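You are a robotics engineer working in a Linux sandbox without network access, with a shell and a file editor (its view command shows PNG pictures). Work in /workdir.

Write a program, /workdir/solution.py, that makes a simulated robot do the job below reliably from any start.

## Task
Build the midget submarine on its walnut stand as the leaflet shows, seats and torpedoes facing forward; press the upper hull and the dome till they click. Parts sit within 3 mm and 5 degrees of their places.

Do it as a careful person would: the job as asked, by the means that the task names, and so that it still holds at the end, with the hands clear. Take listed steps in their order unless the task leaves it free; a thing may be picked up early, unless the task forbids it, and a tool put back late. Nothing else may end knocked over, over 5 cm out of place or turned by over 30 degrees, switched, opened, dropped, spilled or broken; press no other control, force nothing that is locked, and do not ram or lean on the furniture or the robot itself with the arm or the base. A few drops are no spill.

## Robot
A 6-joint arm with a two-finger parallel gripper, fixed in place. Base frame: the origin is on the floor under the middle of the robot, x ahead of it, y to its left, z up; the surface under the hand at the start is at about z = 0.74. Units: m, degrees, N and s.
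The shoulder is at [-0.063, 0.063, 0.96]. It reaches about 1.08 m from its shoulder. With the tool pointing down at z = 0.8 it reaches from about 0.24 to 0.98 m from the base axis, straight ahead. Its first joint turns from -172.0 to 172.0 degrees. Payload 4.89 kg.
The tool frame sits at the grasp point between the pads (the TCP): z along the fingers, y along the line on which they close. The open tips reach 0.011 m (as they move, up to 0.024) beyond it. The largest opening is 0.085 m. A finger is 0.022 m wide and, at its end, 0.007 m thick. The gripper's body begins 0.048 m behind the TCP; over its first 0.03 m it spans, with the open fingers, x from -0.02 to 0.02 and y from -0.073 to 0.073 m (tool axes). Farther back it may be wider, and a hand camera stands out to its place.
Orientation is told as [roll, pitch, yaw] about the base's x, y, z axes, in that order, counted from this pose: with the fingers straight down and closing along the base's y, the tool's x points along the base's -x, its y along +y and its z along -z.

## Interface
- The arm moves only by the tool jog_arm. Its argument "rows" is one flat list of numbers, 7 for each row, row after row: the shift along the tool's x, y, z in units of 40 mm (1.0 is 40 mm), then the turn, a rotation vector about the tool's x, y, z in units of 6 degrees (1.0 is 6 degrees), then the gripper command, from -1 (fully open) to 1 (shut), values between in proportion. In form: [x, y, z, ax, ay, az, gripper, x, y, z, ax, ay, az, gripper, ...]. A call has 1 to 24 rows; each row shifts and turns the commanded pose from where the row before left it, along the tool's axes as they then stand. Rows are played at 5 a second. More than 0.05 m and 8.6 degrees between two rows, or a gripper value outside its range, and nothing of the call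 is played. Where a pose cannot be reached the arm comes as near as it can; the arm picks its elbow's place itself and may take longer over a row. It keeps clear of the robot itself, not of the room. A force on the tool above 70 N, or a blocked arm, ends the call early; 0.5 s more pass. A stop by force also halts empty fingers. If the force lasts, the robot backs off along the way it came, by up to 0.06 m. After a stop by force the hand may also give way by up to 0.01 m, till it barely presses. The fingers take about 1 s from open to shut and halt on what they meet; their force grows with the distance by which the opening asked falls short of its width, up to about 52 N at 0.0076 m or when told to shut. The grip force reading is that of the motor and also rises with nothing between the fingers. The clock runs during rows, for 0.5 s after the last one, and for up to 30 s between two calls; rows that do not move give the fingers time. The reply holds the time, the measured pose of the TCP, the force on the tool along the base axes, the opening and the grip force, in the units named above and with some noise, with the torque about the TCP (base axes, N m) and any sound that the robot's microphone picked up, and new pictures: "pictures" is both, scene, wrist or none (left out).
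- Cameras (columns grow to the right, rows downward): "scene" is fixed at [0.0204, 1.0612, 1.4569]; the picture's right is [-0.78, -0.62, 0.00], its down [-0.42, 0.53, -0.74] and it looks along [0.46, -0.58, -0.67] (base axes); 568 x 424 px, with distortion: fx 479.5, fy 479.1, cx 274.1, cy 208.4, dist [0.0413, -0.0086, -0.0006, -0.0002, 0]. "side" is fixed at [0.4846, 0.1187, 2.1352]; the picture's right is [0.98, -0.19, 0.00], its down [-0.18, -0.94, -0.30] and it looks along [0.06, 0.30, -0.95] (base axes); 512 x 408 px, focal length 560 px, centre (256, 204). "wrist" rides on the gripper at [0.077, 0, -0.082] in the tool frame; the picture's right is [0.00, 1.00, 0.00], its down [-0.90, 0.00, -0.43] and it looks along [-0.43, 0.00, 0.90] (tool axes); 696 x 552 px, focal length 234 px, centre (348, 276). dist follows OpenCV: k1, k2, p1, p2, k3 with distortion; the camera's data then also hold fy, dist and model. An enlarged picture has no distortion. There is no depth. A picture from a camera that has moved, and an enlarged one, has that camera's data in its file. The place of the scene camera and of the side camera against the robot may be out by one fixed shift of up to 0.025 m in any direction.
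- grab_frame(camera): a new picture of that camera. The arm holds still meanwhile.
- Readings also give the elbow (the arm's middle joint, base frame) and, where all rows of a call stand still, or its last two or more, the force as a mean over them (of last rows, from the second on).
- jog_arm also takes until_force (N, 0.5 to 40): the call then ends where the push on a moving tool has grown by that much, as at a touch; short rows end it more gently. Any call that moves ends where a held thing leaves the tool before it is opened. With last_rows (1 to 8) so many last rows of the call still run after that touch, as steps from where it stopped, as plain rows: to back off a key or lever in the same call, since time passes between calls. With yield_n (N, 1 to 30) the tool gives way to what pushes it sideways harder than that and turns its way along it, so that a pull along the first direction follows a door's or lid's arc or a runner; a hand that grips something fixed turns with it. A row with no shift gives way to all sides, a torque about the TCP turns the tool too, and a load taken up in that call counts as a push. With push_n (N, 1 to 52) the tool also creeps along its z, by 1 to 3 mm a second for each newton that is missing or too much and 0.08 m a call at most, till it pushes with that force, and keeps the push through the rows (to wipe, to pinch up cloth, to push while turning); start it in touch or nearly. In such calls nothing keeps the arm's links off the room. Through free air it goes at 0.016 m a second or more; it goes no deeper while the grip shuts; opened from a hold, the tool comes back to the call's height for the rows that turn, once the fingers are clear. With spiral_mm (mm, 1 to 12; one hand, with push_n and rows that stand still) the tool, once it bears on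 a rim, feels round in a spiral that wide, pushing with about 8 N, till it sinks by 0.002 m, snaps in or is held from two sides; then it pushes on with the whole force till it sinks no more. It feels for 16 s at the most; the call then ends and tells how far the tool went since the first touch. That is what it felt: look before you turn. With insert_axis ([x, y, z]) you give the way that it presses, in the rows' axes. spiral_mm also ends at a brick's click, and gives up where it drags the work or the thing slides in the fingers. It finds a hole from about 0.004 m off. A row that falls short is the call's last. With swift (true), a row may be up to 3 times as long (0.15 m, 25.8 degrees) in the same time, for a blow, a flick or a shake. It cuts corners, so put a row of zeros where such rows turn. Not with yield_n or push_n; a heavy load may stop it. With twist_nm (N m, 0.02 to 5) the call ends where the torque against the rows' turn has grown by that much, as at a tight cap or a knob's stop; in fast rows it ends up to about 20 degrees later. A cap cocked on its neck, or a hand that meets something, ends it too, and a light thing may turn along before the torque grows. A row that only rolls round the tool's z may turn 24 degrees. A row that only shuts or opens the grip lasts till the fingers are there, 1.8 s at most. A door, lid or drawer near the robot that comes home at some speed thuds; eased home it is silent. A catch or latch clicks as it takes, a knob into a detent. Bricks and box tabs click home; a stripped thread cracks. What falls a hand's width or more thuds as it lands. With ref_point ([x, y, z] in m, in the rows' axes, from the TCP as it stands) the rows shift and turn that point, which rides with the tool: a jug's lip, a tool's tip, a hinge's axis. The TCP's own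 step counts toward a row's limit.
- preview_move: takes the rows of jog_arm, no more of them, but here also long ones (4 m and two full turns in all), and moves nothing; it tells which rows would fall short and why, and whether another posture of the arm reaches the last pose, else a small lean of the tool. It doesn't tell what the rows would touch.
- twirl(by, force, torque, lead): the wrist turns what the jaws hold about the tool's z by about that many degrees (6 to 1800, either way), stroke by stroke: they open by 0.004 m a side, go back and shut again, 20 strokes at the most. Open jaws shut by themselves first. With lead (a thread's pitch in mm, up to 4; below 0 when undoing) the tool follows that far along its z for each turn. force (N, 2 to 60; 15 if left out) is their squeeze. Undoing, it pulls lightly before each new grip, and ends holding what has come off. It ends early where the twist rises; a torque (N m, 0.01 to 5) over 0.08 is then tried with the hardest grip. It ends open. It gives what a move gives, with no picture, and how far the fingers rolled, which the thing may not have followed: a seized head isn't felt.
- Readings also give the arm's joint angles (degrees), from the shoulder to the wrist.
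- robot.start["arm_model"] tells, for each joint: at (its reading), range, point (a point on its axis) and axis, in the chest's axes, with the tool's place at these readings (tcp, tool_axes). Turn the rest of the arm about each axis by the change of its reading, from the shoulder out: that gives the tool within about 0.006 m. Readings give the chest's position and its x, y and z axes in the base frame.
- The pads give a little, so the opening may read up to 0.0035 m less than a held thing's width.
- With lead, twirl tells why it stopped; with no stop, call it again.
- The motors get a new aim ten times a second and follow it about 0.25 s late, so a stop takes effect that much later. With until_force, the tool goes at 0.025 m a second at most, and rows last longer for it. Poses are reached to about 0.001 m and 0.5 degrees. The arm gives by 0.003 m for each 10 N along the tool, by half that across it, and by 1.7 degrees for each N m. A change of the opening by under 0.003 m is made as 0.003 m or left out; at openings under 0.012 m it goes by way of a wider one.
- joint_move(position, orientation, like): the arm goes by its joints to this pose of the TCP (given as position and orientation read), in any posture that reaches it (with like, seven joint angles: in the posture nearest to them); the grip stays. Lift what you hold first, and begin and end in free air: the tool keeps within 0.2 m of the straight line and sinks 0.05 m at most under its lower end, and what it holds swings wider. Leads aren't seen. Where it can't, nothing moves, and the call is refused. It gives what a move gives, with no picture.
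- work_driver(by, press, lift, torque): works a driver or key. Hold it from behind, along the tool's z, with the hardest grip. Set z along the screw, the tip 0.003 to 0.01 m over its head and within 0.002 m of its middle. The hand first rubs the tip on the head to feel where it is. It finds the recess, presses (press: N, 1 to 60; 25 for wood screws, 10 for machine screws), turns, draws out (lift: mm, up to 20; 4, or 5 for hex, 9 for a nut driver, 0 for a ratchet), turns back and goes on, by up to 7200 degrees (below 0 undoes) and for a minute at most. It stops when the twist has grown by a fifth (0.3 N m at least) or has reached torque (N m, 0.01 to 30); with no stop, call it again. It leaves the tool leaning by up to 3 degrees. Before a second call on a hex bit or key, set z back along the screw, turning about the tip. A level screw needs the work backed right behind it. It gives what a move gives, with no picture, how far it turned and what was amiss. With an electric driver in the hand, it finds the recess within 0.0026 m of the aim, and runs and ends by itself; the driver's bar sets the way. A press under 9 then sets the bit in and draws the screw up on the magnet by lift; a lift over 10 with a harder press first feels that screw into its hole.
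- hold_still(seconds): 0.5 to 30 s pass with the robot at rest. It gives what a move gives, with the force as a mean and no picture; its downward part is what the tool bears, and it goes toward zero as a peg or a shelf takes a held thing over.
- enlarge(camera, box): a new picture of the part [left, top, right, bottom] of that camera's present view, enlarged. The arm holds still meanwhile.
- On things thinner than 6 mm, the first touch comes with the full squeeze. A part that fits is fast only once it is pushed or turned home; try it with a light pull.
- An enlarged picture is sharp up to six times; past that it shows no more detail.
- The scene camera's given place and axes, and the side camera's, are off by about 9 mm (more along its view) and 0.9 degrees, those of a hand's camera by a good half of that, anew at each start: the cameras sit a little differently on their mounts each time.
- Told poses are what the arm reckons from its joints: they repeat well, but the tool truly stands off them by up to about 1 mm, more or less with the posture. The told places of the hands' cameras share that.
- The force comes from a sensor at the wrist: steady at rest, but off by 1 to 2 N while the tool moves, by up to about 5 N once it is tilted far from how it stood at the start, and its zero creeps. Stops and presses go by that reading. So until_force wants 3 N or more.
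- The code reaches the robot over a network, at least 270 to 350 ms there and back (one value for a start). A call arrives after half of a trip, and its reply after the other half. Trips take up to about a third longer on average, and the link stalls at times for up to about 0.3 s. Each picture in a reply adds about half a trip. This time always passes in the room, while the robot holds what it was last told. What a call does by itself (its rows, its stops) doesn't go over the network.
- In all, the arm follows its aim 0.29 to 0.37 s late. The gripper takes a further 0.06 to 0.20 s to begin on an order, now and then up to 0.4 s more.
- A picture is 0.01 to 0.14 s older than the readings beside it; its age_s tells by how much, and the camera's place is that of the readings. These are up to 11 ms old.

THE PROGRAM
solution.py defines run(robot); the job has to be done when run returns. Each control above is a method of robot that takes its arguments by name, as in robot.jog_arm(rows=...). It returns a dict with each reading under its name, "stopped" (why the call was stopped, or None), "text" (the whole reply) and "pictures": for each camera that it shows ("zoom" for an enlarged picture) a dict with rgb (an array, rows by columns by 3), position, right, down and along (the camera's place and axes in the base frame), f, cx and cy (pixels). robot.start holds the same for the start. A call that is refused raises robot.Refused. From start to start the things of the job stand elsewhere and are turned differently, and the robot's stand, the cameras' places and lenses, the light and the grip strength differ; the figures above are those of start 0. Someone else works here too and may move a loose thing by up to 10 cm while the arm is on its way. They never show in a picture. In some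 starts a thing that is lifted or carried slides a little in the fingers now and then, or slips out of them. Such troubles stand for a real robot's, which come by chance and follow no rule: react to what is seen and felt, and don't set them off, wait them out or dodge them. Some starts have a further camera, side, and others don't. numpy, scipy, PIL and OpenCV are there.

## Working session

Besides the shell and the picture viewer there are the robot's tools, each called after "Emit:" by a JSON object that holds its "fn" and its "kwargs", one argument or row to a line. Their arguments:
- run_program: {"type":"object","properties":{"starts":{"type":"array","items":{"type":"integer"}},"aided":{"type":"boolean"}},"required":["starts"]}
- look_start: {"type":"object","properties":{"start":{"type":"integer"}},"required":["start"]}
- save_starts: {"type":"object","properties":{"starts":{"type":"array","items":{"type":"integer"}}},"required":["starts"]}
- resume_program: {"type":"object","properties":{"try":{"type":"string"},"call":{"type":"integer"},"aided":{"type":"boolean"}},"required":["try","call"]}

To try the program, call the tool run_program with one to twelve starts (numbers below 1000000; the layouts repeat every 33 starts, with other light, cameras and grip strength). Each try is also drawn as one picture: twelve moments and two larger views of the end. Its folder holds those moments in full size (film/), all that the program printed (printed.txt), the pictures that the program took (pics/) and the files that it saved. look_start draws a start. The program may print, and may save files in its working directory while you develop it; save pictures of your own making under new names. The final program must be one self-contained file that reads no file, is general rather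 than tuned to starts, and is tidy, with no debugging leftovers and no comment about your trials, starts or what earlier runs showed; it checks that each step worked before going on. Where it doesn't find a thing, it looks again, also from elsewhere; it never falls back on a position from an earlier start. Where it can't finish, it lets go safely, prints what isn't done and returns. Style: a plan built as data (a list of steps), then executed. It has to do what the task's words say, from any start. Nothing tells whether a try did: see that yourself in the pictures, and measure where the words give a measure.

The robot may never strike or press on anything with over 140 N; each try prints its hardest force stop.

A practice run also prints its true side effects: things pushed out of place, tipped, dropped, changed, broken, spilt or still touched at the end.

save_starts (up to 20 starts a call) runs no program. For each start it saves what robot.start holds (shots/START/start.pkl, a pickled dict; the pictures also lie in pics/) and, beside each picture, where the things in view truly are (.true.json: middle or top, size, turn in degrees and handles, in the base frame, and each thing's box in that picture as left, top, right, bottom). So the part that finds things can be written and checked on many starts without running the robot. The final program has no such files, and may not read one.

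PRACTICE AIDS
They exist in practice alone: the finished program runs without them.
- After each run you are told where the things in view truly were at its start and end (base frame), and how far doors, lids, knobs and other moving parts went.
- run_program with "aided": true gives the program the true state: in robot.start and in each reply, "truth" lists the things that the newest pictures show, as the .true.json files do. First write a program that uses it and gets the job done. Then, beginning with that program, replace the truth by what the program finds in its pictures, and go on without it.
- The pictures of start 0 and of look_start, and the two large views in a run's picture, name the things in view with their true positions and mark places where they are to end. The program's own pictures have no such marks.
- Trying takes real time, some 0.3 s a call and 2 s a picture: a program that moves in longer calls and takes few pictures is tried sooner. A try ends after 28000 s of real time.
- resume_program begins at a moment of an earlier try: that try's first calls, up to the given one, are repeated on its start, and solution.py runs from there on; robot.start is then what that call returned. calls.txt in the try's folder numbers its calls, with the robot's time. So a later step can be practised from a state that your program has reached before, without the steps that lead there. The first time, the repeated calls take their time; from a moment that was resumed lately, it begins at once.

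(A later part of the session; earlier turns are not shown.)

View /tmp/a.png

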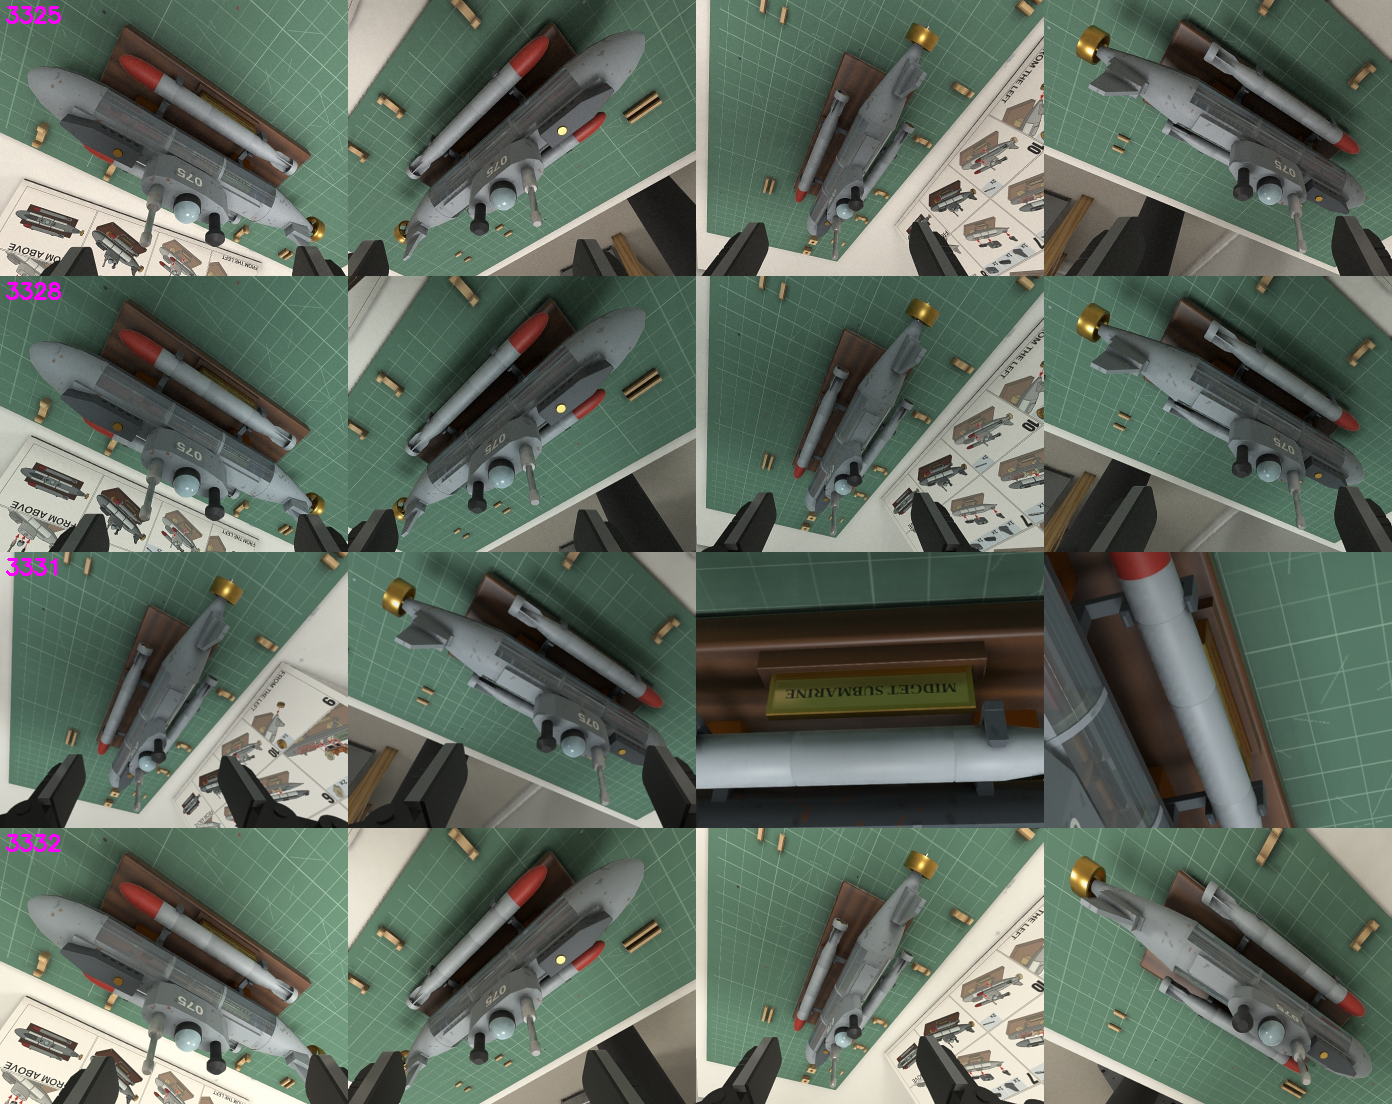

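```bash
cd /workdir; ls; cmp solution.py dev/sol.py && echo same; wc -l solution.py
```

```text
build.sh
dev
pics
runs
shots
solution.py
src
start0
same
2551 solution.py
```

Emit:
{"fn": "run_program", "kwargs": {
  "starts": [5000,5001,5002,5003,5004,5005,5006,5007]
}}

```text
start 5000: the program ran to its end; ended at 3837 s after 1742 calls; force stops 0; side effects: none; picture: runs/033_start5000/film.png
truly, at the start (base frame, m): lower hull middle [0.235, 0.494, 0.77], turned -45.0 degrees; blue electric motor middle [0.215, 0.774, 0.752], turned 161.0 degrees; green diesel engine middle [0.358, 0.834, 0.753], turned -74.0 degrees; cream bulkhead middle [0.376, 0.723, 0.766], turned -45.0 degrees; crew seat middle [0.337, 0.731, 0.764], turned 104.0 degrees; red battery bank middle [0.329, 0.66, 0.762], turned 148.0 degrees; cream bulkhead middle [0.327, 0.772, 0.766], turned -45.0 degrees; crew seat middle [0.347, 0.579, 0.764], turned -129.0 degrees; red battery bank middle [0.26, 0.624, 0.762], turned 102.0 degrees; conning tower middle [0.601, 0.215, 0.769], turned -45.0 degrees; silver periscope middle [0.709, 0.284, 0.785], turned -45.0 degrees; black air mast middle [0.8, 0.245, 0.762], turned 176.0 degrees; bow casing middle [0.456, 0.144, 0.749], turned -35.0 degrees; tail fin middle [0.607, 0.383, 0.767], turned -147.0 degrees; ring propeller middle [0.673, 0.303, 0.764], turned -153.0 degrees; red-nosed torpedo middle [0.478, 0.621, 0.765], turned -45.0 degrees
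truly, at the end (base frame, m): lower hull middle [0.475, 0.469, 0.807], turned -45.0 degrees; blue electric motor middle [0.43, 0.514, 0.823], turned -45.0 degrees; green diesel engine middle [0.454, 0.49, 0.823], turned -45.0 degrees; cream bulkhead middle [0.47, 0.474, 0.825], turned -45.0 degrees; crew seat middle [0.499, 0.444, 0.823], turned -45.0 degrees; red battery bank middle [0.524, 0.419, 0.822], turned 135.0 degrees; cream bulkhead middle [0.511, 0.433, 0.825], turned -45.0 degrees; crew seat middle [0.482, 0.461, 0.823], turned -45.0 degrees; red battery bank middle [0.547, 0.396, 0.821], turned 135.0 degrees; conning tower middle [0.488, 0.456, 0.867], turned -45.0 degrees; silver periscope middle [0.508, 0.436, 0.901], turned -46.0 degrees; black air mast middle [0.468, 0.477, 0.888], turned 177.0 degrees; bow casing middle [0.546, 0.398, 0.855], turned -45.0 degrees; tail fin middle [0.385, 0.559, 0.856], turned -45.0 degrees; ring propeller middle [0.36, 0.585, 0.818], turned -45.0 degrees; red-nosed torpedo middle [0.454, 0.422, 0.806], turned -45.0 degrees
tail fin: the tail fin is not where it was
bow casing: the fingers met something on their way
bow casing: the fingers met something on their way
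bow casing: the fingers met something on their way
bow casing: the fingers met something on their way
propeller: the fingers met something on their way
propeller: the fingers met something on their way
propeller: the fingers met something on their way
propeller: the fingers met something on their way
propeller: the fingers met something on their way
propeller: the fingers met something on their way
propeller: the fingers met something on their way
propeller: the fingers met something on their way
propeller: the fingers met something on their way
propeller: the fingers met something on their way
propeller: the fingers met something on their way
The submarine is built.

start 5001: the program ran to its end; ended at 2207 s after 915 calls; force stops 0; side effects: none; picture: runs/033_start5001/film.png
truly, at the start (base frame, m): lower hull middle [0.305, 0.494, 0.77], turned -45.0 degrees; blue electric motor middle [0.355, 0.602, 0.764], turned -45.0 degrees; green diesel engine middle [0.419, 0.587, 0.764], turned -76.0 degrees; cream bulkhead middle [0.447, 0.723, 0.766], turned -45.0 degrees; crew seat middle [0.298, 0.629, 0.764], turned 57.0 degrees; red battery bank middle [0.341, 0.83, 0.753], turned -119.0 degrees; cream bulkhead middle [0.397, 0.772, 0.766], turned -45.0 degrees; crew seat middle [0.391, 0.65, 0.764], turned 2.0 degrees; red battery bank middle [0.331, 0.738, 0.762], turned 78.0 degrees; conning tower middle [0.889, 0.27, 0.769], turned -133.0 degrees; silver periscope middle [0.779, 0.284, 0.785], turned -45.0 degrees; black air mast middle [0.711, 0.224, 0.772], turned -5.0 degrees; bow casing middle [0.713, 0.353, 0.756], turned 21.0 degrees; tail fin middle [0.721, 0.153, 0.767], turned 116.0 degrees; ring propeller middle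 [0.733, 0.253, 0.764], turned -132.0 degrees; red-nosed torpedo middle [0.549, 0.621, 0.765], turned -45.0 degrees
truly, at the end (base frame, m): lower hull middle [0.545, 0.471, 0.807], turned -45.0 degrees; blue electric motor middle [0.5, 0.515, 0.823], turned -45.0 degrees; green diesel engine middle [0.524, 0.492, 0.823], turned -45.0 degrees; cream bulkhead middle [0.541, 0.475, 0.825], turned -45.0 degrees; crew seat middle [0.57, 0.447, 0.823], turned -45.0 degrees; red battery bank middle [0.618, 0.399, 0.821], turned -45.0 degrees; cream bulkhead middle [0.582, 0.435, 0.825], turned -45.0 degrees; crew seat middle [0.552, 0.464, 0.823], turned -45.0 degrees; red battery bank middle [0.596, 0.421, 0.822], turned 135.0 degrees; conning tower middle [0.558, 0.458, 0.867], turned -45.0 degrees; silver periscope middle [0.578, 0.438, 0.901], turned -170.0 degrees; black air mast middle [0.538, 0.478, 0.888], turned -32.0 degrees; bow casing middle [0.616, 0.4, 0.855], turned -44.0 degrees; tail fin middle [0.455, 0.561, 0.856], turned -45.0 degrees; ring propeller middle [0.43, 0.586, 0.818], turned 135.0 degrees; red-nosed torpedo middle [0.525, 0.424, 0.806], turned -45.0 degrees
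fore seat: it slipped out of the fingers
last look: the periscope has left its place
periscope: it slipped out of the fingers
The submarine is built.

start 5002: the program ran to its end; ended at 1660 s after 682 calls; force stops 0; side effects: none; picture: runs/033_start5002/film.png
truly, at the start (base frame, m): lower hull middle [0.376, 0.494, 0.77], turned -45.0 degrees; blue electric motor middle [0.325, 0.673, 0.764], turned -130.0 degrees; green diesel engine middle [0.408, 0.688, 0.764], turned -162.0 degrees; cream bulkhead middle [0.518, 0.723, 0.766], turned -45.0 degrees; crew seat middle [0.384, 0.735, 0.764], turned 32.0 degrees; red battery bank middle [0.524, 0.785, 0.753], turned -35.0 degrees; cream bulkhead middle [0.468, 0.772, 0.766], turned -45.0 degrees; crew seat middle [0.479, 0.592, 0.764], turned 109.0 degrees; red battery bank middle [0.532, 0.647, 0.762], turned -64.0 degrees; conning tower middle [0.765, 0.37, 0.769], turned 49.0 degrees; silver periscope middle [0.85, 0.284, 0.785], turned -45.0 degrees; black air mast middle [0.878, 0.374, 0.772], turned 68.0 degrees; bow casing middle [0.888, 0.193, 0.756], turned 139.0 degrees; tail fin middle [0.973, 0.255, 0.761], turned -8.0 degrees; ring propeller middle [0.938, 0.301, 0.764], turned 132.0 degrees; red-nosed torpedo middle [0.619, 0.621, 0.765], turned -45.0 degrees
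truly, at the end (base frame, m): lower hull middle [0.617, 0.471, 0.807], turned -45.0 degrees; blue electric motor middle [0.573, 0.516, 0.823], turned -45.0 degrees; green diesel engine middle [0.596, 0.492, 0.823], turned 135.0 degrees; cream bulkhead middle [0.613, 0.475, 0.825], turned -45.0 degrees; crew seat middle [0.641, 0.446, 0.823], turned -45.0 degrees; red battery bank middle [0.689, 0.399, 0.821], turned -45.0 degrees; cream bulkhead middle [0.653, 0.434, 0.825], turned -45.0 degrees; crew seat middle [0.624, 0.464, 0.823], turned -45.0 degrees; red battery bank middle [0.667, 0.42, 0.822], turned -45.0 degrees; conning tower middle [0.63, 0.458, 0.867], turned -45.0 degrees; silver periscope middle [0.65, 0.438, 0.901], turned -46.0 degrees; black air mast middle [0.61, 0.478, 0.888], turned 69.0 degrees; bow casing middle [0.688, 0.4, 0.855], turned -45.0 degrees; tail fin middle [0.527, 0.561, 0.856], turned -45.0 degrees; ring propeller middle [0.502, 0.587, 0.818], turned 135.0 degrees; red-nosed torpedo middle [0.597, 0.424, 0.806], turned -45.0 degrees
The submarine is built.

start 5003: the program ran to its end; ended at 1590 s after 656 calls; force stops 0; side effects: none; picture: runs/033_start5003/film.png
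truly, at the start (base frame, m): lower hull middle [0.199, 0.529, 0.77], turned -45.0 degrees; blue electric motor middle [0.283, 0.587, 0.764], turned 19.0 degrees; green diesel engine middle [0.313, 0.635, 0.764], turned 80.0 degrees; cream bulkhead middle [0.341, 0.758, 0.766], turned -45.0 degrees; crew seat middle [0.352, 0.692, 0.764], turned 94.0 degrees; red battery bank middle [0.146, 0.72, 0.762], turned -76.0 degrees; cream bulkhead middle [0.291, 0.808, 0.766], turned -45.0 degrees; crew seat middle [0.209, 0.704, 0.764], turned -8.0 degrees; red battery bank middle [0.232, 0.872, 0.753], turned 51.0 degrees; conning tower middle [0.563, 0.351, 0.769], turned -127.0 degrees; silver periscope middle [0.673, 0.32, 0.785], turned -45.0 degrees; black air mast middle [0.59, 0.234, 0.772], turned -96.0 degrees; bow casing middle [0.67, 0.161, 0.749], turned -142.0 degrees; tail fin middle [0.649, 0.366, 0.767], turned 24.0 degrees; ring propeller middle [0.554, 0.257, 0.764], turned 154.0 degrees; red-nosed torpedo middle [0.443, 0.656, 0.765], turned -45.0 degrees
truly, at the end (base frame, m): lower hull middle [0.441, 0.505, 0.807], turned -45.0 degrees; blue electric motor middle [0.396, 0.549, 0.823], turned -45.0 degrees; green diesel engine middle [0.419, 0.527, 0.823], turned 135.0 degrees; cream bulkhead middle [0.436, 0.509, 0.825], turned -45.0 degrees; crew seat middle [0.448, 0.498, 0.823], turned -45.0 degrees; red battery bank middle [0.491, 0.455, 0.822], turned -45.0 degrees; cream bulkhead middle [0.478, 0.469, 0.825], turned -45.0 degrees; crew seat middle [0.465, 0.481, 0.823], turned -45.0 degrees; red battery bank middle [0.514, 0.434, 0.821], turned 135.0 degrees; conning tower middle [0.454, 0.492, 0.867], turned -45.0 degrees; silver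 periscope middle [0.474, 0.473, 0.901], turned -46.0 degrees; black air mast middle [0.435, 0.512, 0.888], turned -95.0 degrees; bow casing middle [0.512, 0.434, 0.855], turned -45.0 degrees; tail fin middle [0.35, 0.595, 0.856], turned -45.0 degrees; ring propeller middle [0.325, 0.62, 0.818], turned 135.0 degrees; red-nosed torpedo middle [0.421, 0.458, 0.806], turned -45.0 degrees
The submarine is built.

start 5004: the program ran to its end; ended at 1538 s after 669 calls; force stops 0; side effects: none; picture: runs/033_start5004/film.png
truly, at the start (base frame, m): lower hull middle [0.376, 0.494, 0.77], turned -45.0 degrees; blue electric motor middle [0.414, 0.819, 0.758], turned -150.0 degrees; green diesel engine middle [0.514, 0.588, 0.764], turned 26.0 degrees; cream bulkhead middle [0.518, 0.723, 0.766], turned -45.0 degrees; crew seat middle [0.387, 0.692, 0.764], turned -96.0 degrees; red battery bank middle [0.408, 0.74, 0.762], turned -155.0 degrees; cream bulkhead middle [0.468, 0.772, 0.766], turned -45.0 degrees; crew seat middle [0.453, 0.689, 0.764], turned -134.0 degrees; red battery bank middle [0.31, 0.728, 0.754], turned -45.0 degrees; conning tower middle [0.66, 0.206, 0.769], turned -63.0 degrees; silver periscope middle [0.85, 0.284, 0.785], turned -45.0 degrees; black air mast middle [0.755, 0.256, 0.772], turned 87.0 degrees; bow casing middle [0.799, 0.116, 0.756], turned -45.0 degrees; tail fin middle [0.774, 0.202, 0.767], turned -115.0 degrees; ring propeller middle [0.74, 0.103, 0.764], turned -145.0 degrees; red-nosed torpedo middle [0.619, 0.621, 0.765], turned -45.0 degrees
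truly, at the end (base frame, m): lower hull middle [0.617, 0.471, 0.807], turned -45.0 degrees; blue electric motor middle [0.572, 0.516, 0.823], turned 135.0 degrees; green diesel engine middle [0.595, 0.492, 0.823], turned -45.0 degrees; cream bulkhead middle [0.612, 0.476, 0.825], turned -45.0 degrees; crew seat middle [0.642, 0.446, 0.823], turned -45.0 degrees; red battery bank middle [0.666, 0.421, 0.822], turned 135.0 degrees; cream bulkhead middle [0.653, 0.435, 0.825], turned -45.0 degrees; crew seat middle [0.624, 0.463, 0.823], turned -45.0 degrees; red battery bank middle [0.689, 0.399, 0.821], turned -45.0 degrees; conning tower middle [0.63, 0.458, 0.867], turned -45.0 degrees; silver periscope middle [0.65, 0.438, 0.901], turned -46.0 degrees; black air mast middle [0.61, 0.478, 0.888], turned 89.0 degrees; bow casing middle [0.688, 0.399, 0.855], turned -45.0 degrees; tail fin middle [0.527, 0.561, 0.856], turned -45.0 degrees; ring propeller middle [0.501, 0.586, 0.818], turned 135.0 degrees; red-nosed torpedo middle [0.597, 0.423, 0.806], turned -45.0 degrees
The submarine is built.

start 5005: the program ran to its end; ended at 1891 s after 782 calls; force stops 0; side effects: none; picture: runs/033_start5005/film.png
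truly, at the start (base frame, m): lower hull middle [0.251, 0.548, 0.77], turned 136.0 degrees; blue electric motor middle [0.387, 0.569, 0.764], turned -44.0 degrees; green diesel engine middle [0.39, 0.706, 0.764], turned 160.0 degrees; cream bulkhead middle [0.447, 0.723, 0.766], turned -45.0 degrees; crew seat middle [0.253, 0.735, 0.751], turned -67.0 degrees; red battery bank middle [0.313, 0.75, 0.762], turned 88.0 degrees; cream bulkhead middle [0.397, 0.772, 0.766], turned -45.0 degrees; crew seat middle [0.313, 0.622, 0.764], turned 138.0 degrees; red battery bank middle [0.483, 0.629, 0.762], turned 159.0 degrees; conning tower middle [0.735, 0.352, 0.769], turned -77.0 degrees; silver periscope middle [0.779, 0.284, 0.785], turned -45.0 degrees; black air mast middle [0.888, 0.314, 0.772], turned -60.0 degrees; bow casing middle [0.681, 0.261, 0.756], turned 120.0 degrees; tail fin middle [0.848, 0.205, 0.762], turned -15.0 degrees; ring propeller middle [0.844, 0.361, 0.764], turned 170.0 degrees; red-nosed torpedo middle [0.549, 0.621, 0.765], turned -45.0 degrees
truly, at the end (base frame, m): lower hull middle [0.546, 0.471, 0.807], turned -45.0 degrees; blue electric motor middle [0.502, 0.515, 0.823], turned -45.0 degrees; green diesel engine middle [0.525, 0.492, 0.823], turned 135.0 degrees; cream bulkhead middle [0.542, 0.476, 0.825], turned -45.0 degrees; crew seat middle [0.571, 0.446, 0.823], turned -45.0 degrees; red battery bank middle [0.619, 0.398, 0.821], turned 135.0 degrees; cream bulkhead middle [0.583, 0.434, 0.825], turned 135.0 degrees; crew seat middle [0.554, 0.464, 0.823], turned -45.0 degrees; red battery bank middle [0.596, 0.421, 0.822], turned 135.0 degrees; conning tower middle [0.56, 0.457, 0.867], turned -45.0 degrees;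 silver periscope middle [0.58, 0.438, 0.901], turned -44.0 degrees; black air mast middle [0.54, 0.477, 0.888], turned -60.0 degrees; bow casing middle [0.618, 0.399, 0.855], turned -45.0 degrees; tail fin middle [0.457, 0.56, 0.856], turned -46.0 degrees; ring propeller middle [0.431, 0.586, 0.818], turned 135.0 degrees; red-nosed torpedo middle [0.526, 0.423, 0.806], turned -45.0 degrees
fore bulkhead: it slipped out of the fingers
The submarine is built.

start 5006: the program ran to its end; ended at 1856 s after 788 calls; force stops 0; side effects: none; picture: runs/033_start5006/film.png
truly, at the start (base frame, m): lower hull middle [0.204, 0.559, 0.77], turned -48.0 degrees; blue electric motor middle [0.311, 0.735, 0.764], turned 41.0 degrees; green diesel engine middle [0.25, 0.706, 0.764], turned -34.0 degrees; cream bulkhead middle [0.376, 0.793, 0.766], turned -45.0 degrees; crew seat middle [0.289, 0.873, 0.764], turned -51.0 degrees; red battery bank middle [0.359, 0.64, 0.762], turned -5.0 degrees; cream bulkhead middle [0.327, 0.843, 0.766], turned -45.0 degrees; crew seat middle [0.297, 0.659, 0.764], turned 68.0 degrees; red battery bank middle [0.231, 0.817, 0.762], turned -125.0 degrees; conning tower middle [0.601, 0.285, 0.769], turned -45.0 degrees; silver periscope middle [0.709, 0.355, 0.785], turned -45.0 degrees; black air mast middle [0.669, 0.444, 0.772], turned -154.0 degrees; bow casing middle [0.822, 0.345, 0.756], turned -12.0 degrees; tail fin middle [0.645, 0.205, 0.767], turned 5.0 degrees; ring propeller middle [0.75, 0.383, 0.764], turned -163.0 degrees; red-nosed torpedo middle [0.478, 0.692, 0.765], turned -45.0 degrees
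truly, at the end (base frame, m): lower hull middle [0.475, 0.541, 0.807], turned -45.0 degrees; blue electric motor middle [0.43, 0.586, 0.823], turned -45.0 degrees; green diesel engine middle [0.453, 0.563, 0.823], turned -45.0 degrees; cream bulkhead middle [0.47, 0.546, 0.825], turned -45.0 degrees; crew seat middle [0.499, 0.517, 0.823], turned -45.0 degrees; red battery bank middle [0.525, 0.491, 0.822], turned -45.0 degrees; cream bulkhead middle [0.511, 0.506, 0.825], turned -45.0 degrees; crew seat middle [0.482, 0.534, 0.823], turned -45.0 degrees; red battery bank middle [0.547, 0.47, 0.821], turned 135.0 degrees; conning tower middle [0.488, 0.528, 0.867], turned -45.0 degrees; silver periscope middle [0.508, 0.509, 0.901], turned -45.0 degrees; black air mast middle [0.468, 0.547, 0.888], turned -151.0 degrees; bow casing middle [0.546, 0.471, 0.855], turned -45.0 degrees; tail fin middle [0.384, 0.631, 0.856], turned -45.0 degrees; ring propeller middle [0.359, 0.656, 0.818], turned 135.0 degrees; red-nosed torpedo middle [0.454, 0.494, 0.806], turned -45.0 degrees
fore battery: it slipped out of the fingers
The submarine is built.

start 5007: the program ran to its end; ended at 2075 s after 936 calls; force stops 0; side effects: none; picture: runs/033_start5007/film.png
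truly, at the start (base frame, m): lower hull middle [0.235, 0.494, 0.77], turned -45.0 degrees; blue electric motor middle [0.303, 0.566, 0.764], turned -177.0 degrees; green diesel engine middle [0.243, 0.639, 0.764], turned -133.0 degrees; cream bulkhead middle [0.376, 0.723, 0.766], turned -45.0 degrees; crew seat middle [0.438, 0.608, 0.764], turned -58.0 degrees; red battery bank middle [0.357, 0.593, 0.762], turned -35.0 degrees; cream bulkhead middle [0.327, 0.772, 0.766], turned -45.0 degrees; crew seat middle [0.214, 0.687, 0.764], turned -77.0 degrees; red battery bank middle [0.273, 0.679, 0.762], turned -10.0 degrees; conning tower middle [0.65, 0.157, 0.769], turned 126.0 degrees; silver periscope middle [0.709, 0.284, 0.785], turned -45.0 degrees; black air mast middle [0.759, 0.298, 0.772], turned -76.0 degrees; bow casing middle [0.637, 0.305, 0.756], turned -160.0 degrees; tail fin middle [0.836, 0.239, 0.745], turned 54.0 degrees; ring propeller middle [0.607, 0.435, 0.764], turned -135.0 degrees; red-nosed torpedo middle [0.478, 0.621, 0.765], turned -45.0 degrees
truly, at the end (base frame, m): lower hull middle [0.475, 0.471, 0.807], turned -45.0 degrees; blue electric motor middle [0.43, 0.515, 0.823], turned 135.0 degrees; green diesel engine middle [0.453, 0.492, 0.823], turned -45.0 degrees; cream bulkhead middle [0.471, 0.476, 0.825], turned -44.0 degrees; crew seat middle [0.482, 0.464, 0.823], turned -45.0 degrees; red battery bank middle [0.525, 0.421, 0.822], turned -45.0 degrees; cream bulkhead middle [0.512, 0.434, 0.825], turned -45.0 degrees; crew seat middle [0.5, 0.446, 0.823], turned -45.0 degrees; red battery bank middle [0.548, 0.4, 0.821], turned -45.0 degrees; conning tower middle [0.488, 0.458, 0.867], turned -45.0 degrees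; silver periscope middle [0.508, 0.439, 0.901], turned -44.0 degrees; black air mast middle [0.468, 0.478, 0.888], turned -76.0 degrees; bow casing middle [0.547, 0.4, 0.855], turned -44.0 degrees; tail fin middle [0.385, 0.56, 0.856], turned -45.0 degrees; ring propeller middle [0.359, 0.585, 0.818], turned -45.0 degrees; red-nosed torpedo middle [0.456, 0.423, 0.806], turned -45.0 degrees
engine: it slipped out of the fingers
propeller: the propeller is not where it was
propeller: the propeller is not where it was
propeller: the propeller is not where it was
The submarine is built.
```

```bash
cd /workdir; cat dev/ends.py; OMP_NUM_THREADS=1 python dev/ends.py 033 8 0.5; ls runs/033_start5000 runs/033_start5000/film
```

```text
"""end pictures of runs: the last close-ups of the final review"""
import sys,glob,cv2,numpy as np
rows=[]
for d in sorted(glob.glob('/workdir/runs/'+sys.argv[1]+'*')):
    fs=sorted(glob.glob(d+'/pics/*_zoom.png'),key=lambda f:int(f.split('/')[-1].split('_')[0]))[-int(sys.argv[2]):]
    ims=[cv2.resize(cv2.imread(f),None,fx=float(sys.argv[3]),fy=float(sys.argv[3]),interpolation=cv2.INTER_AREA) for f in fs]
    cv2.putText(ims[0],d.split('start')[-1],(5,22),0,.7,(255,0,255),2); rows.append(np.hstack(ims))
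cv2.imwrite('/tmp/a.png',np.vstack(rows))
runs/033_start5000:
calls.txt
film
film.png
pics
printed.txt
solution.py

runs/033_start5000/film:
00_0s.png
01_64s.png
02_212s.png
03_339s.png
04_528s.png
05_1016s.png
06_1255s.png
07_1734s.png
08_2135s.png
09_2628s.png
10_3603s.png
11_3837s.png
```

View /tmp/a.png

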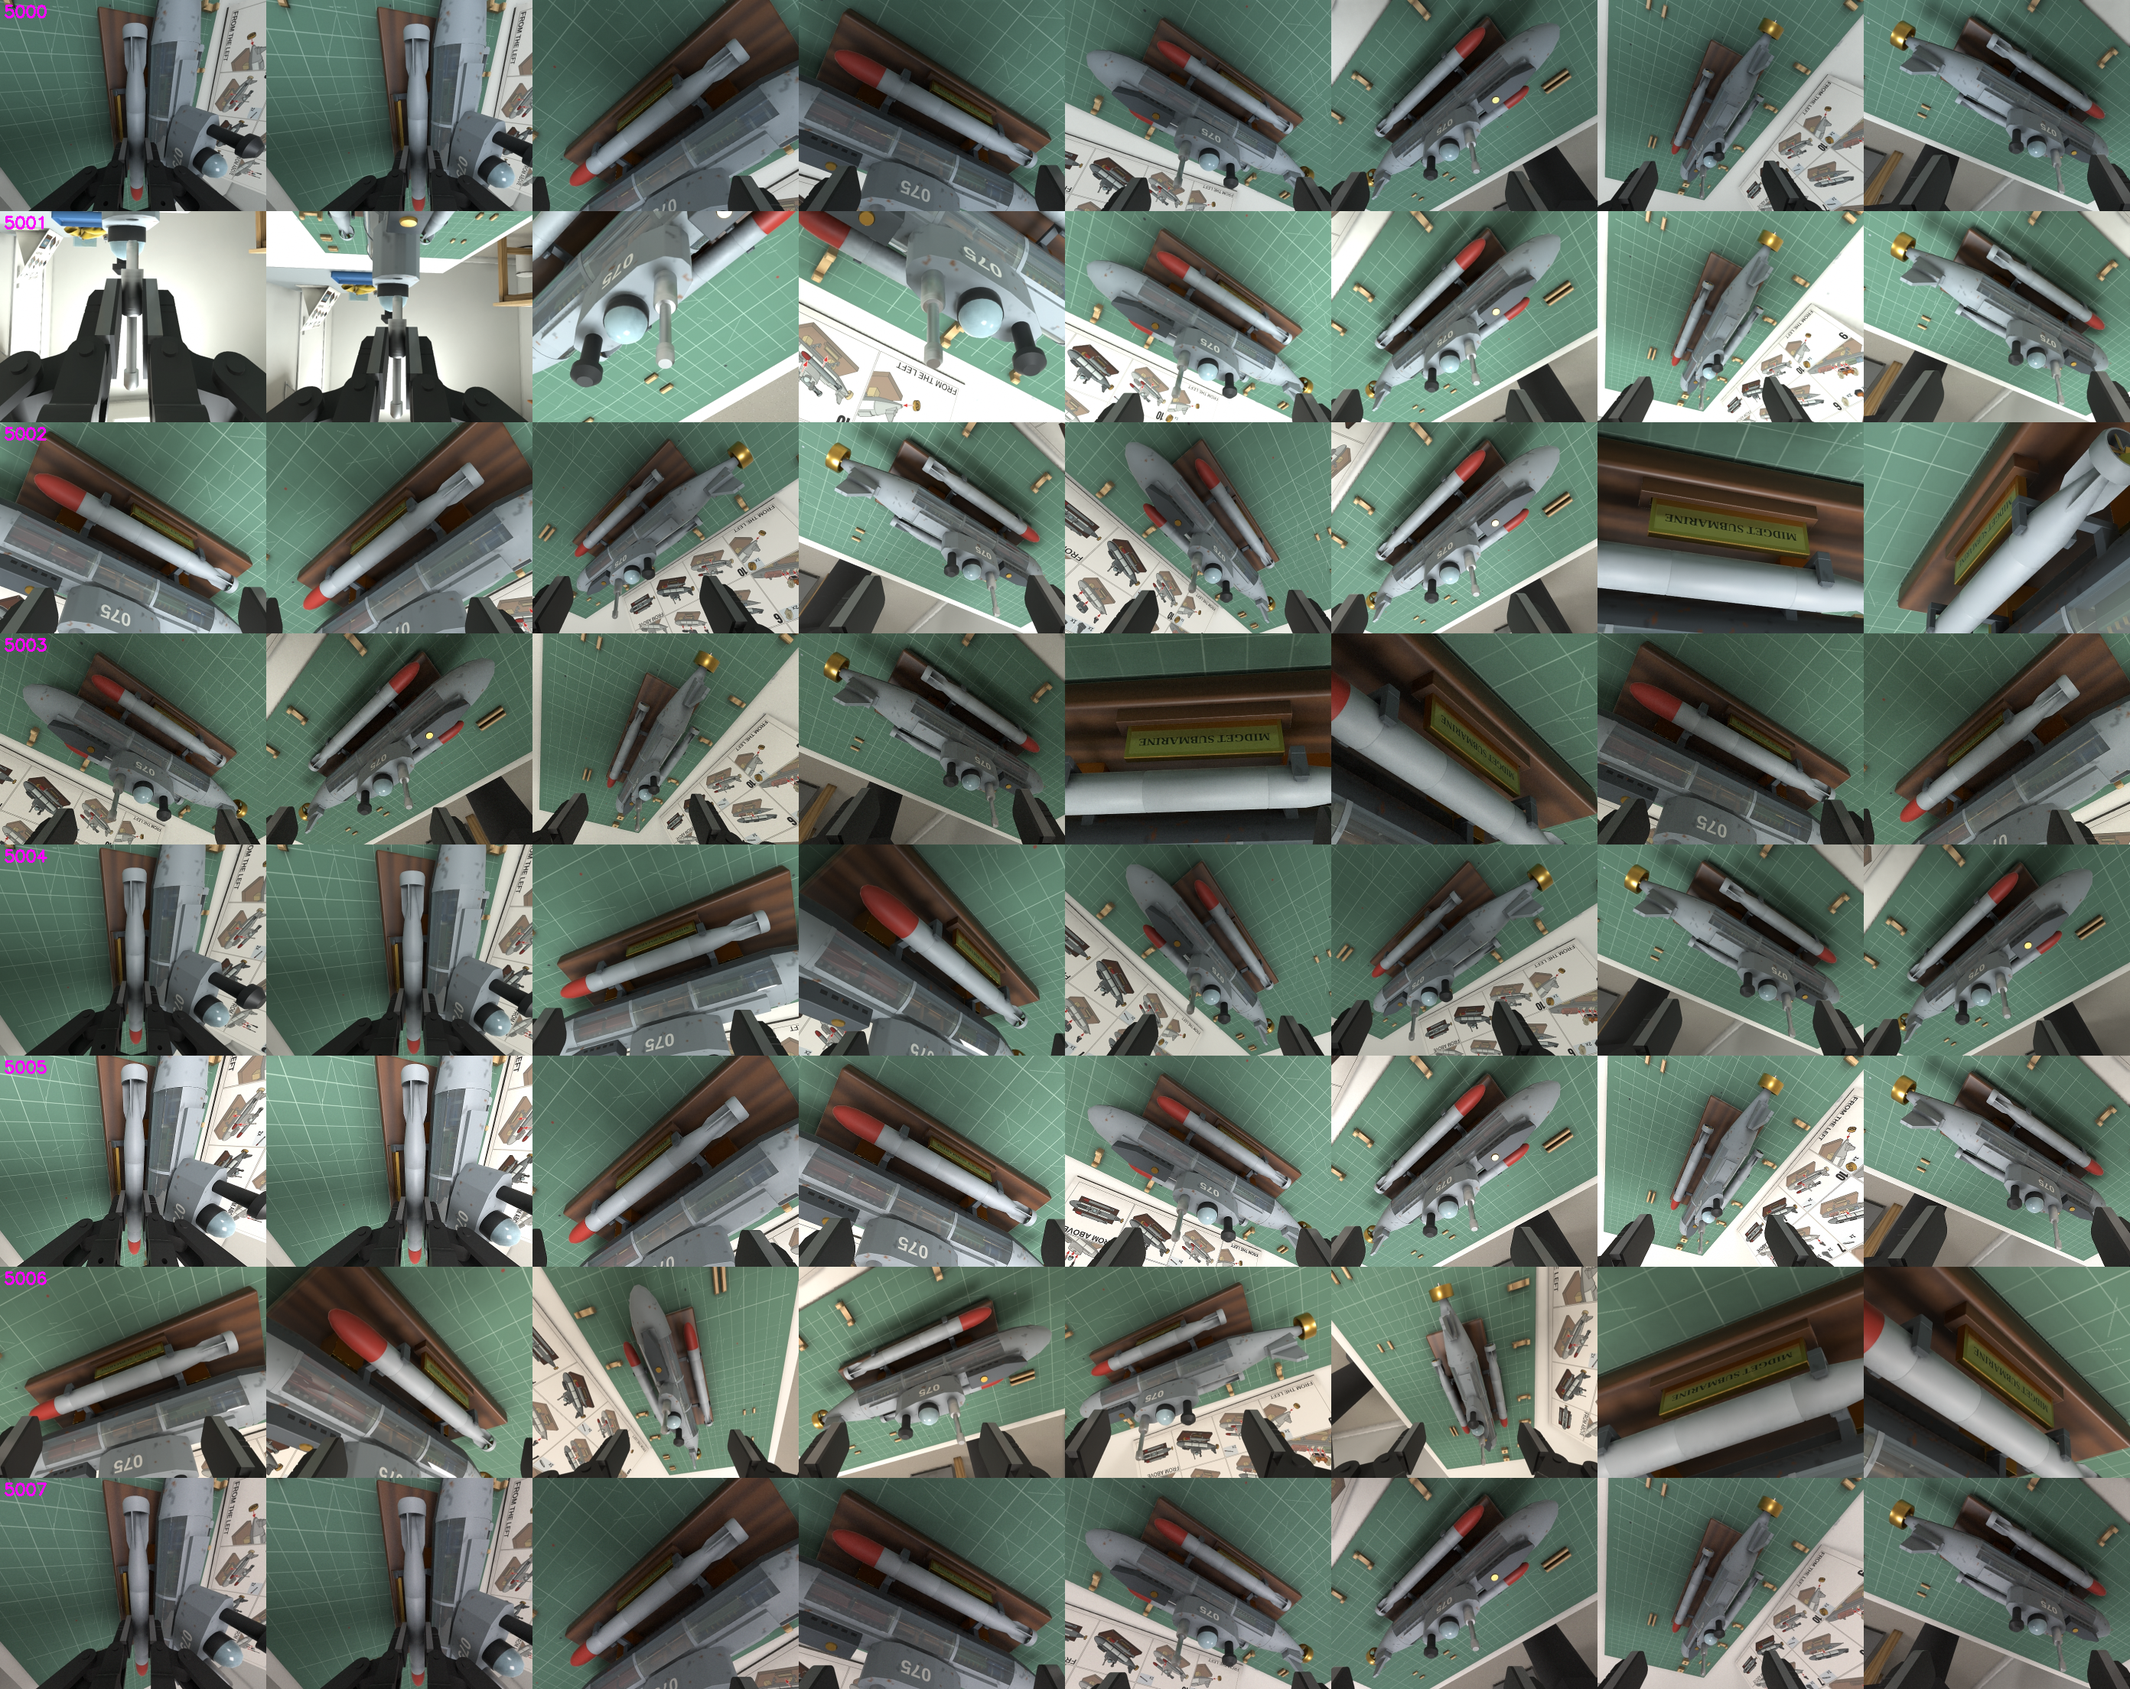

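```bash
cd /workdir; wc -l src/*; grep -n -i "periscope" solution.py | head -30; sed -n 1,12p runs/033_start5001/calls.txt; wc -l runs/033_start5001/calls.txt
```

```text
    18 src/00_head.py
   265 src/10_geom.py
   191 src/20_kit.py
   182 src/30_arm.py
   198 src/40_camera.py
   106 src/50_fit.py
   318 src/55_search.py
    69 src/58_ground.py
    79 src/60_plan.py
   108 src/65_world.py
   253 src/70_holds.py
    96 src/75_pilot.py
   308 src/80_scout.py
   193 src/85_hands.py
   167 src/90_build.py
  2551 total
365:def periscope():
1392:PERISCOPE = Kind("periscope", periscope, [grip(Y, 0, 5.48, (16, 34))], axle=Z)
1399:             NAMEPLATE, PROPELLER, BULKHEAD, BULKHEAD, CASING, FIN, DOME, MAST, PERISCOPE)
1421:    Step("periscope", PERISCOPE, TOWER, (28, 0, 17.95), 13.9),
2009:        if kind is PERISCOPE:
1 4.5 s jog_arm
2 4.8 s enlarge
3 5.4 s enlarge
4 9.1 s jog_arm
5 9.5 s enlarge
6 10.1 s enlarge
7 12.9 s jog_arm
8 13.3 s enlarge
9 13.9 s enlarge
10 17.9 s jog_arm
11 18.3 s enlarge
12 18.9 s enlarge
915 runs/033_start5001/calls.txt
```

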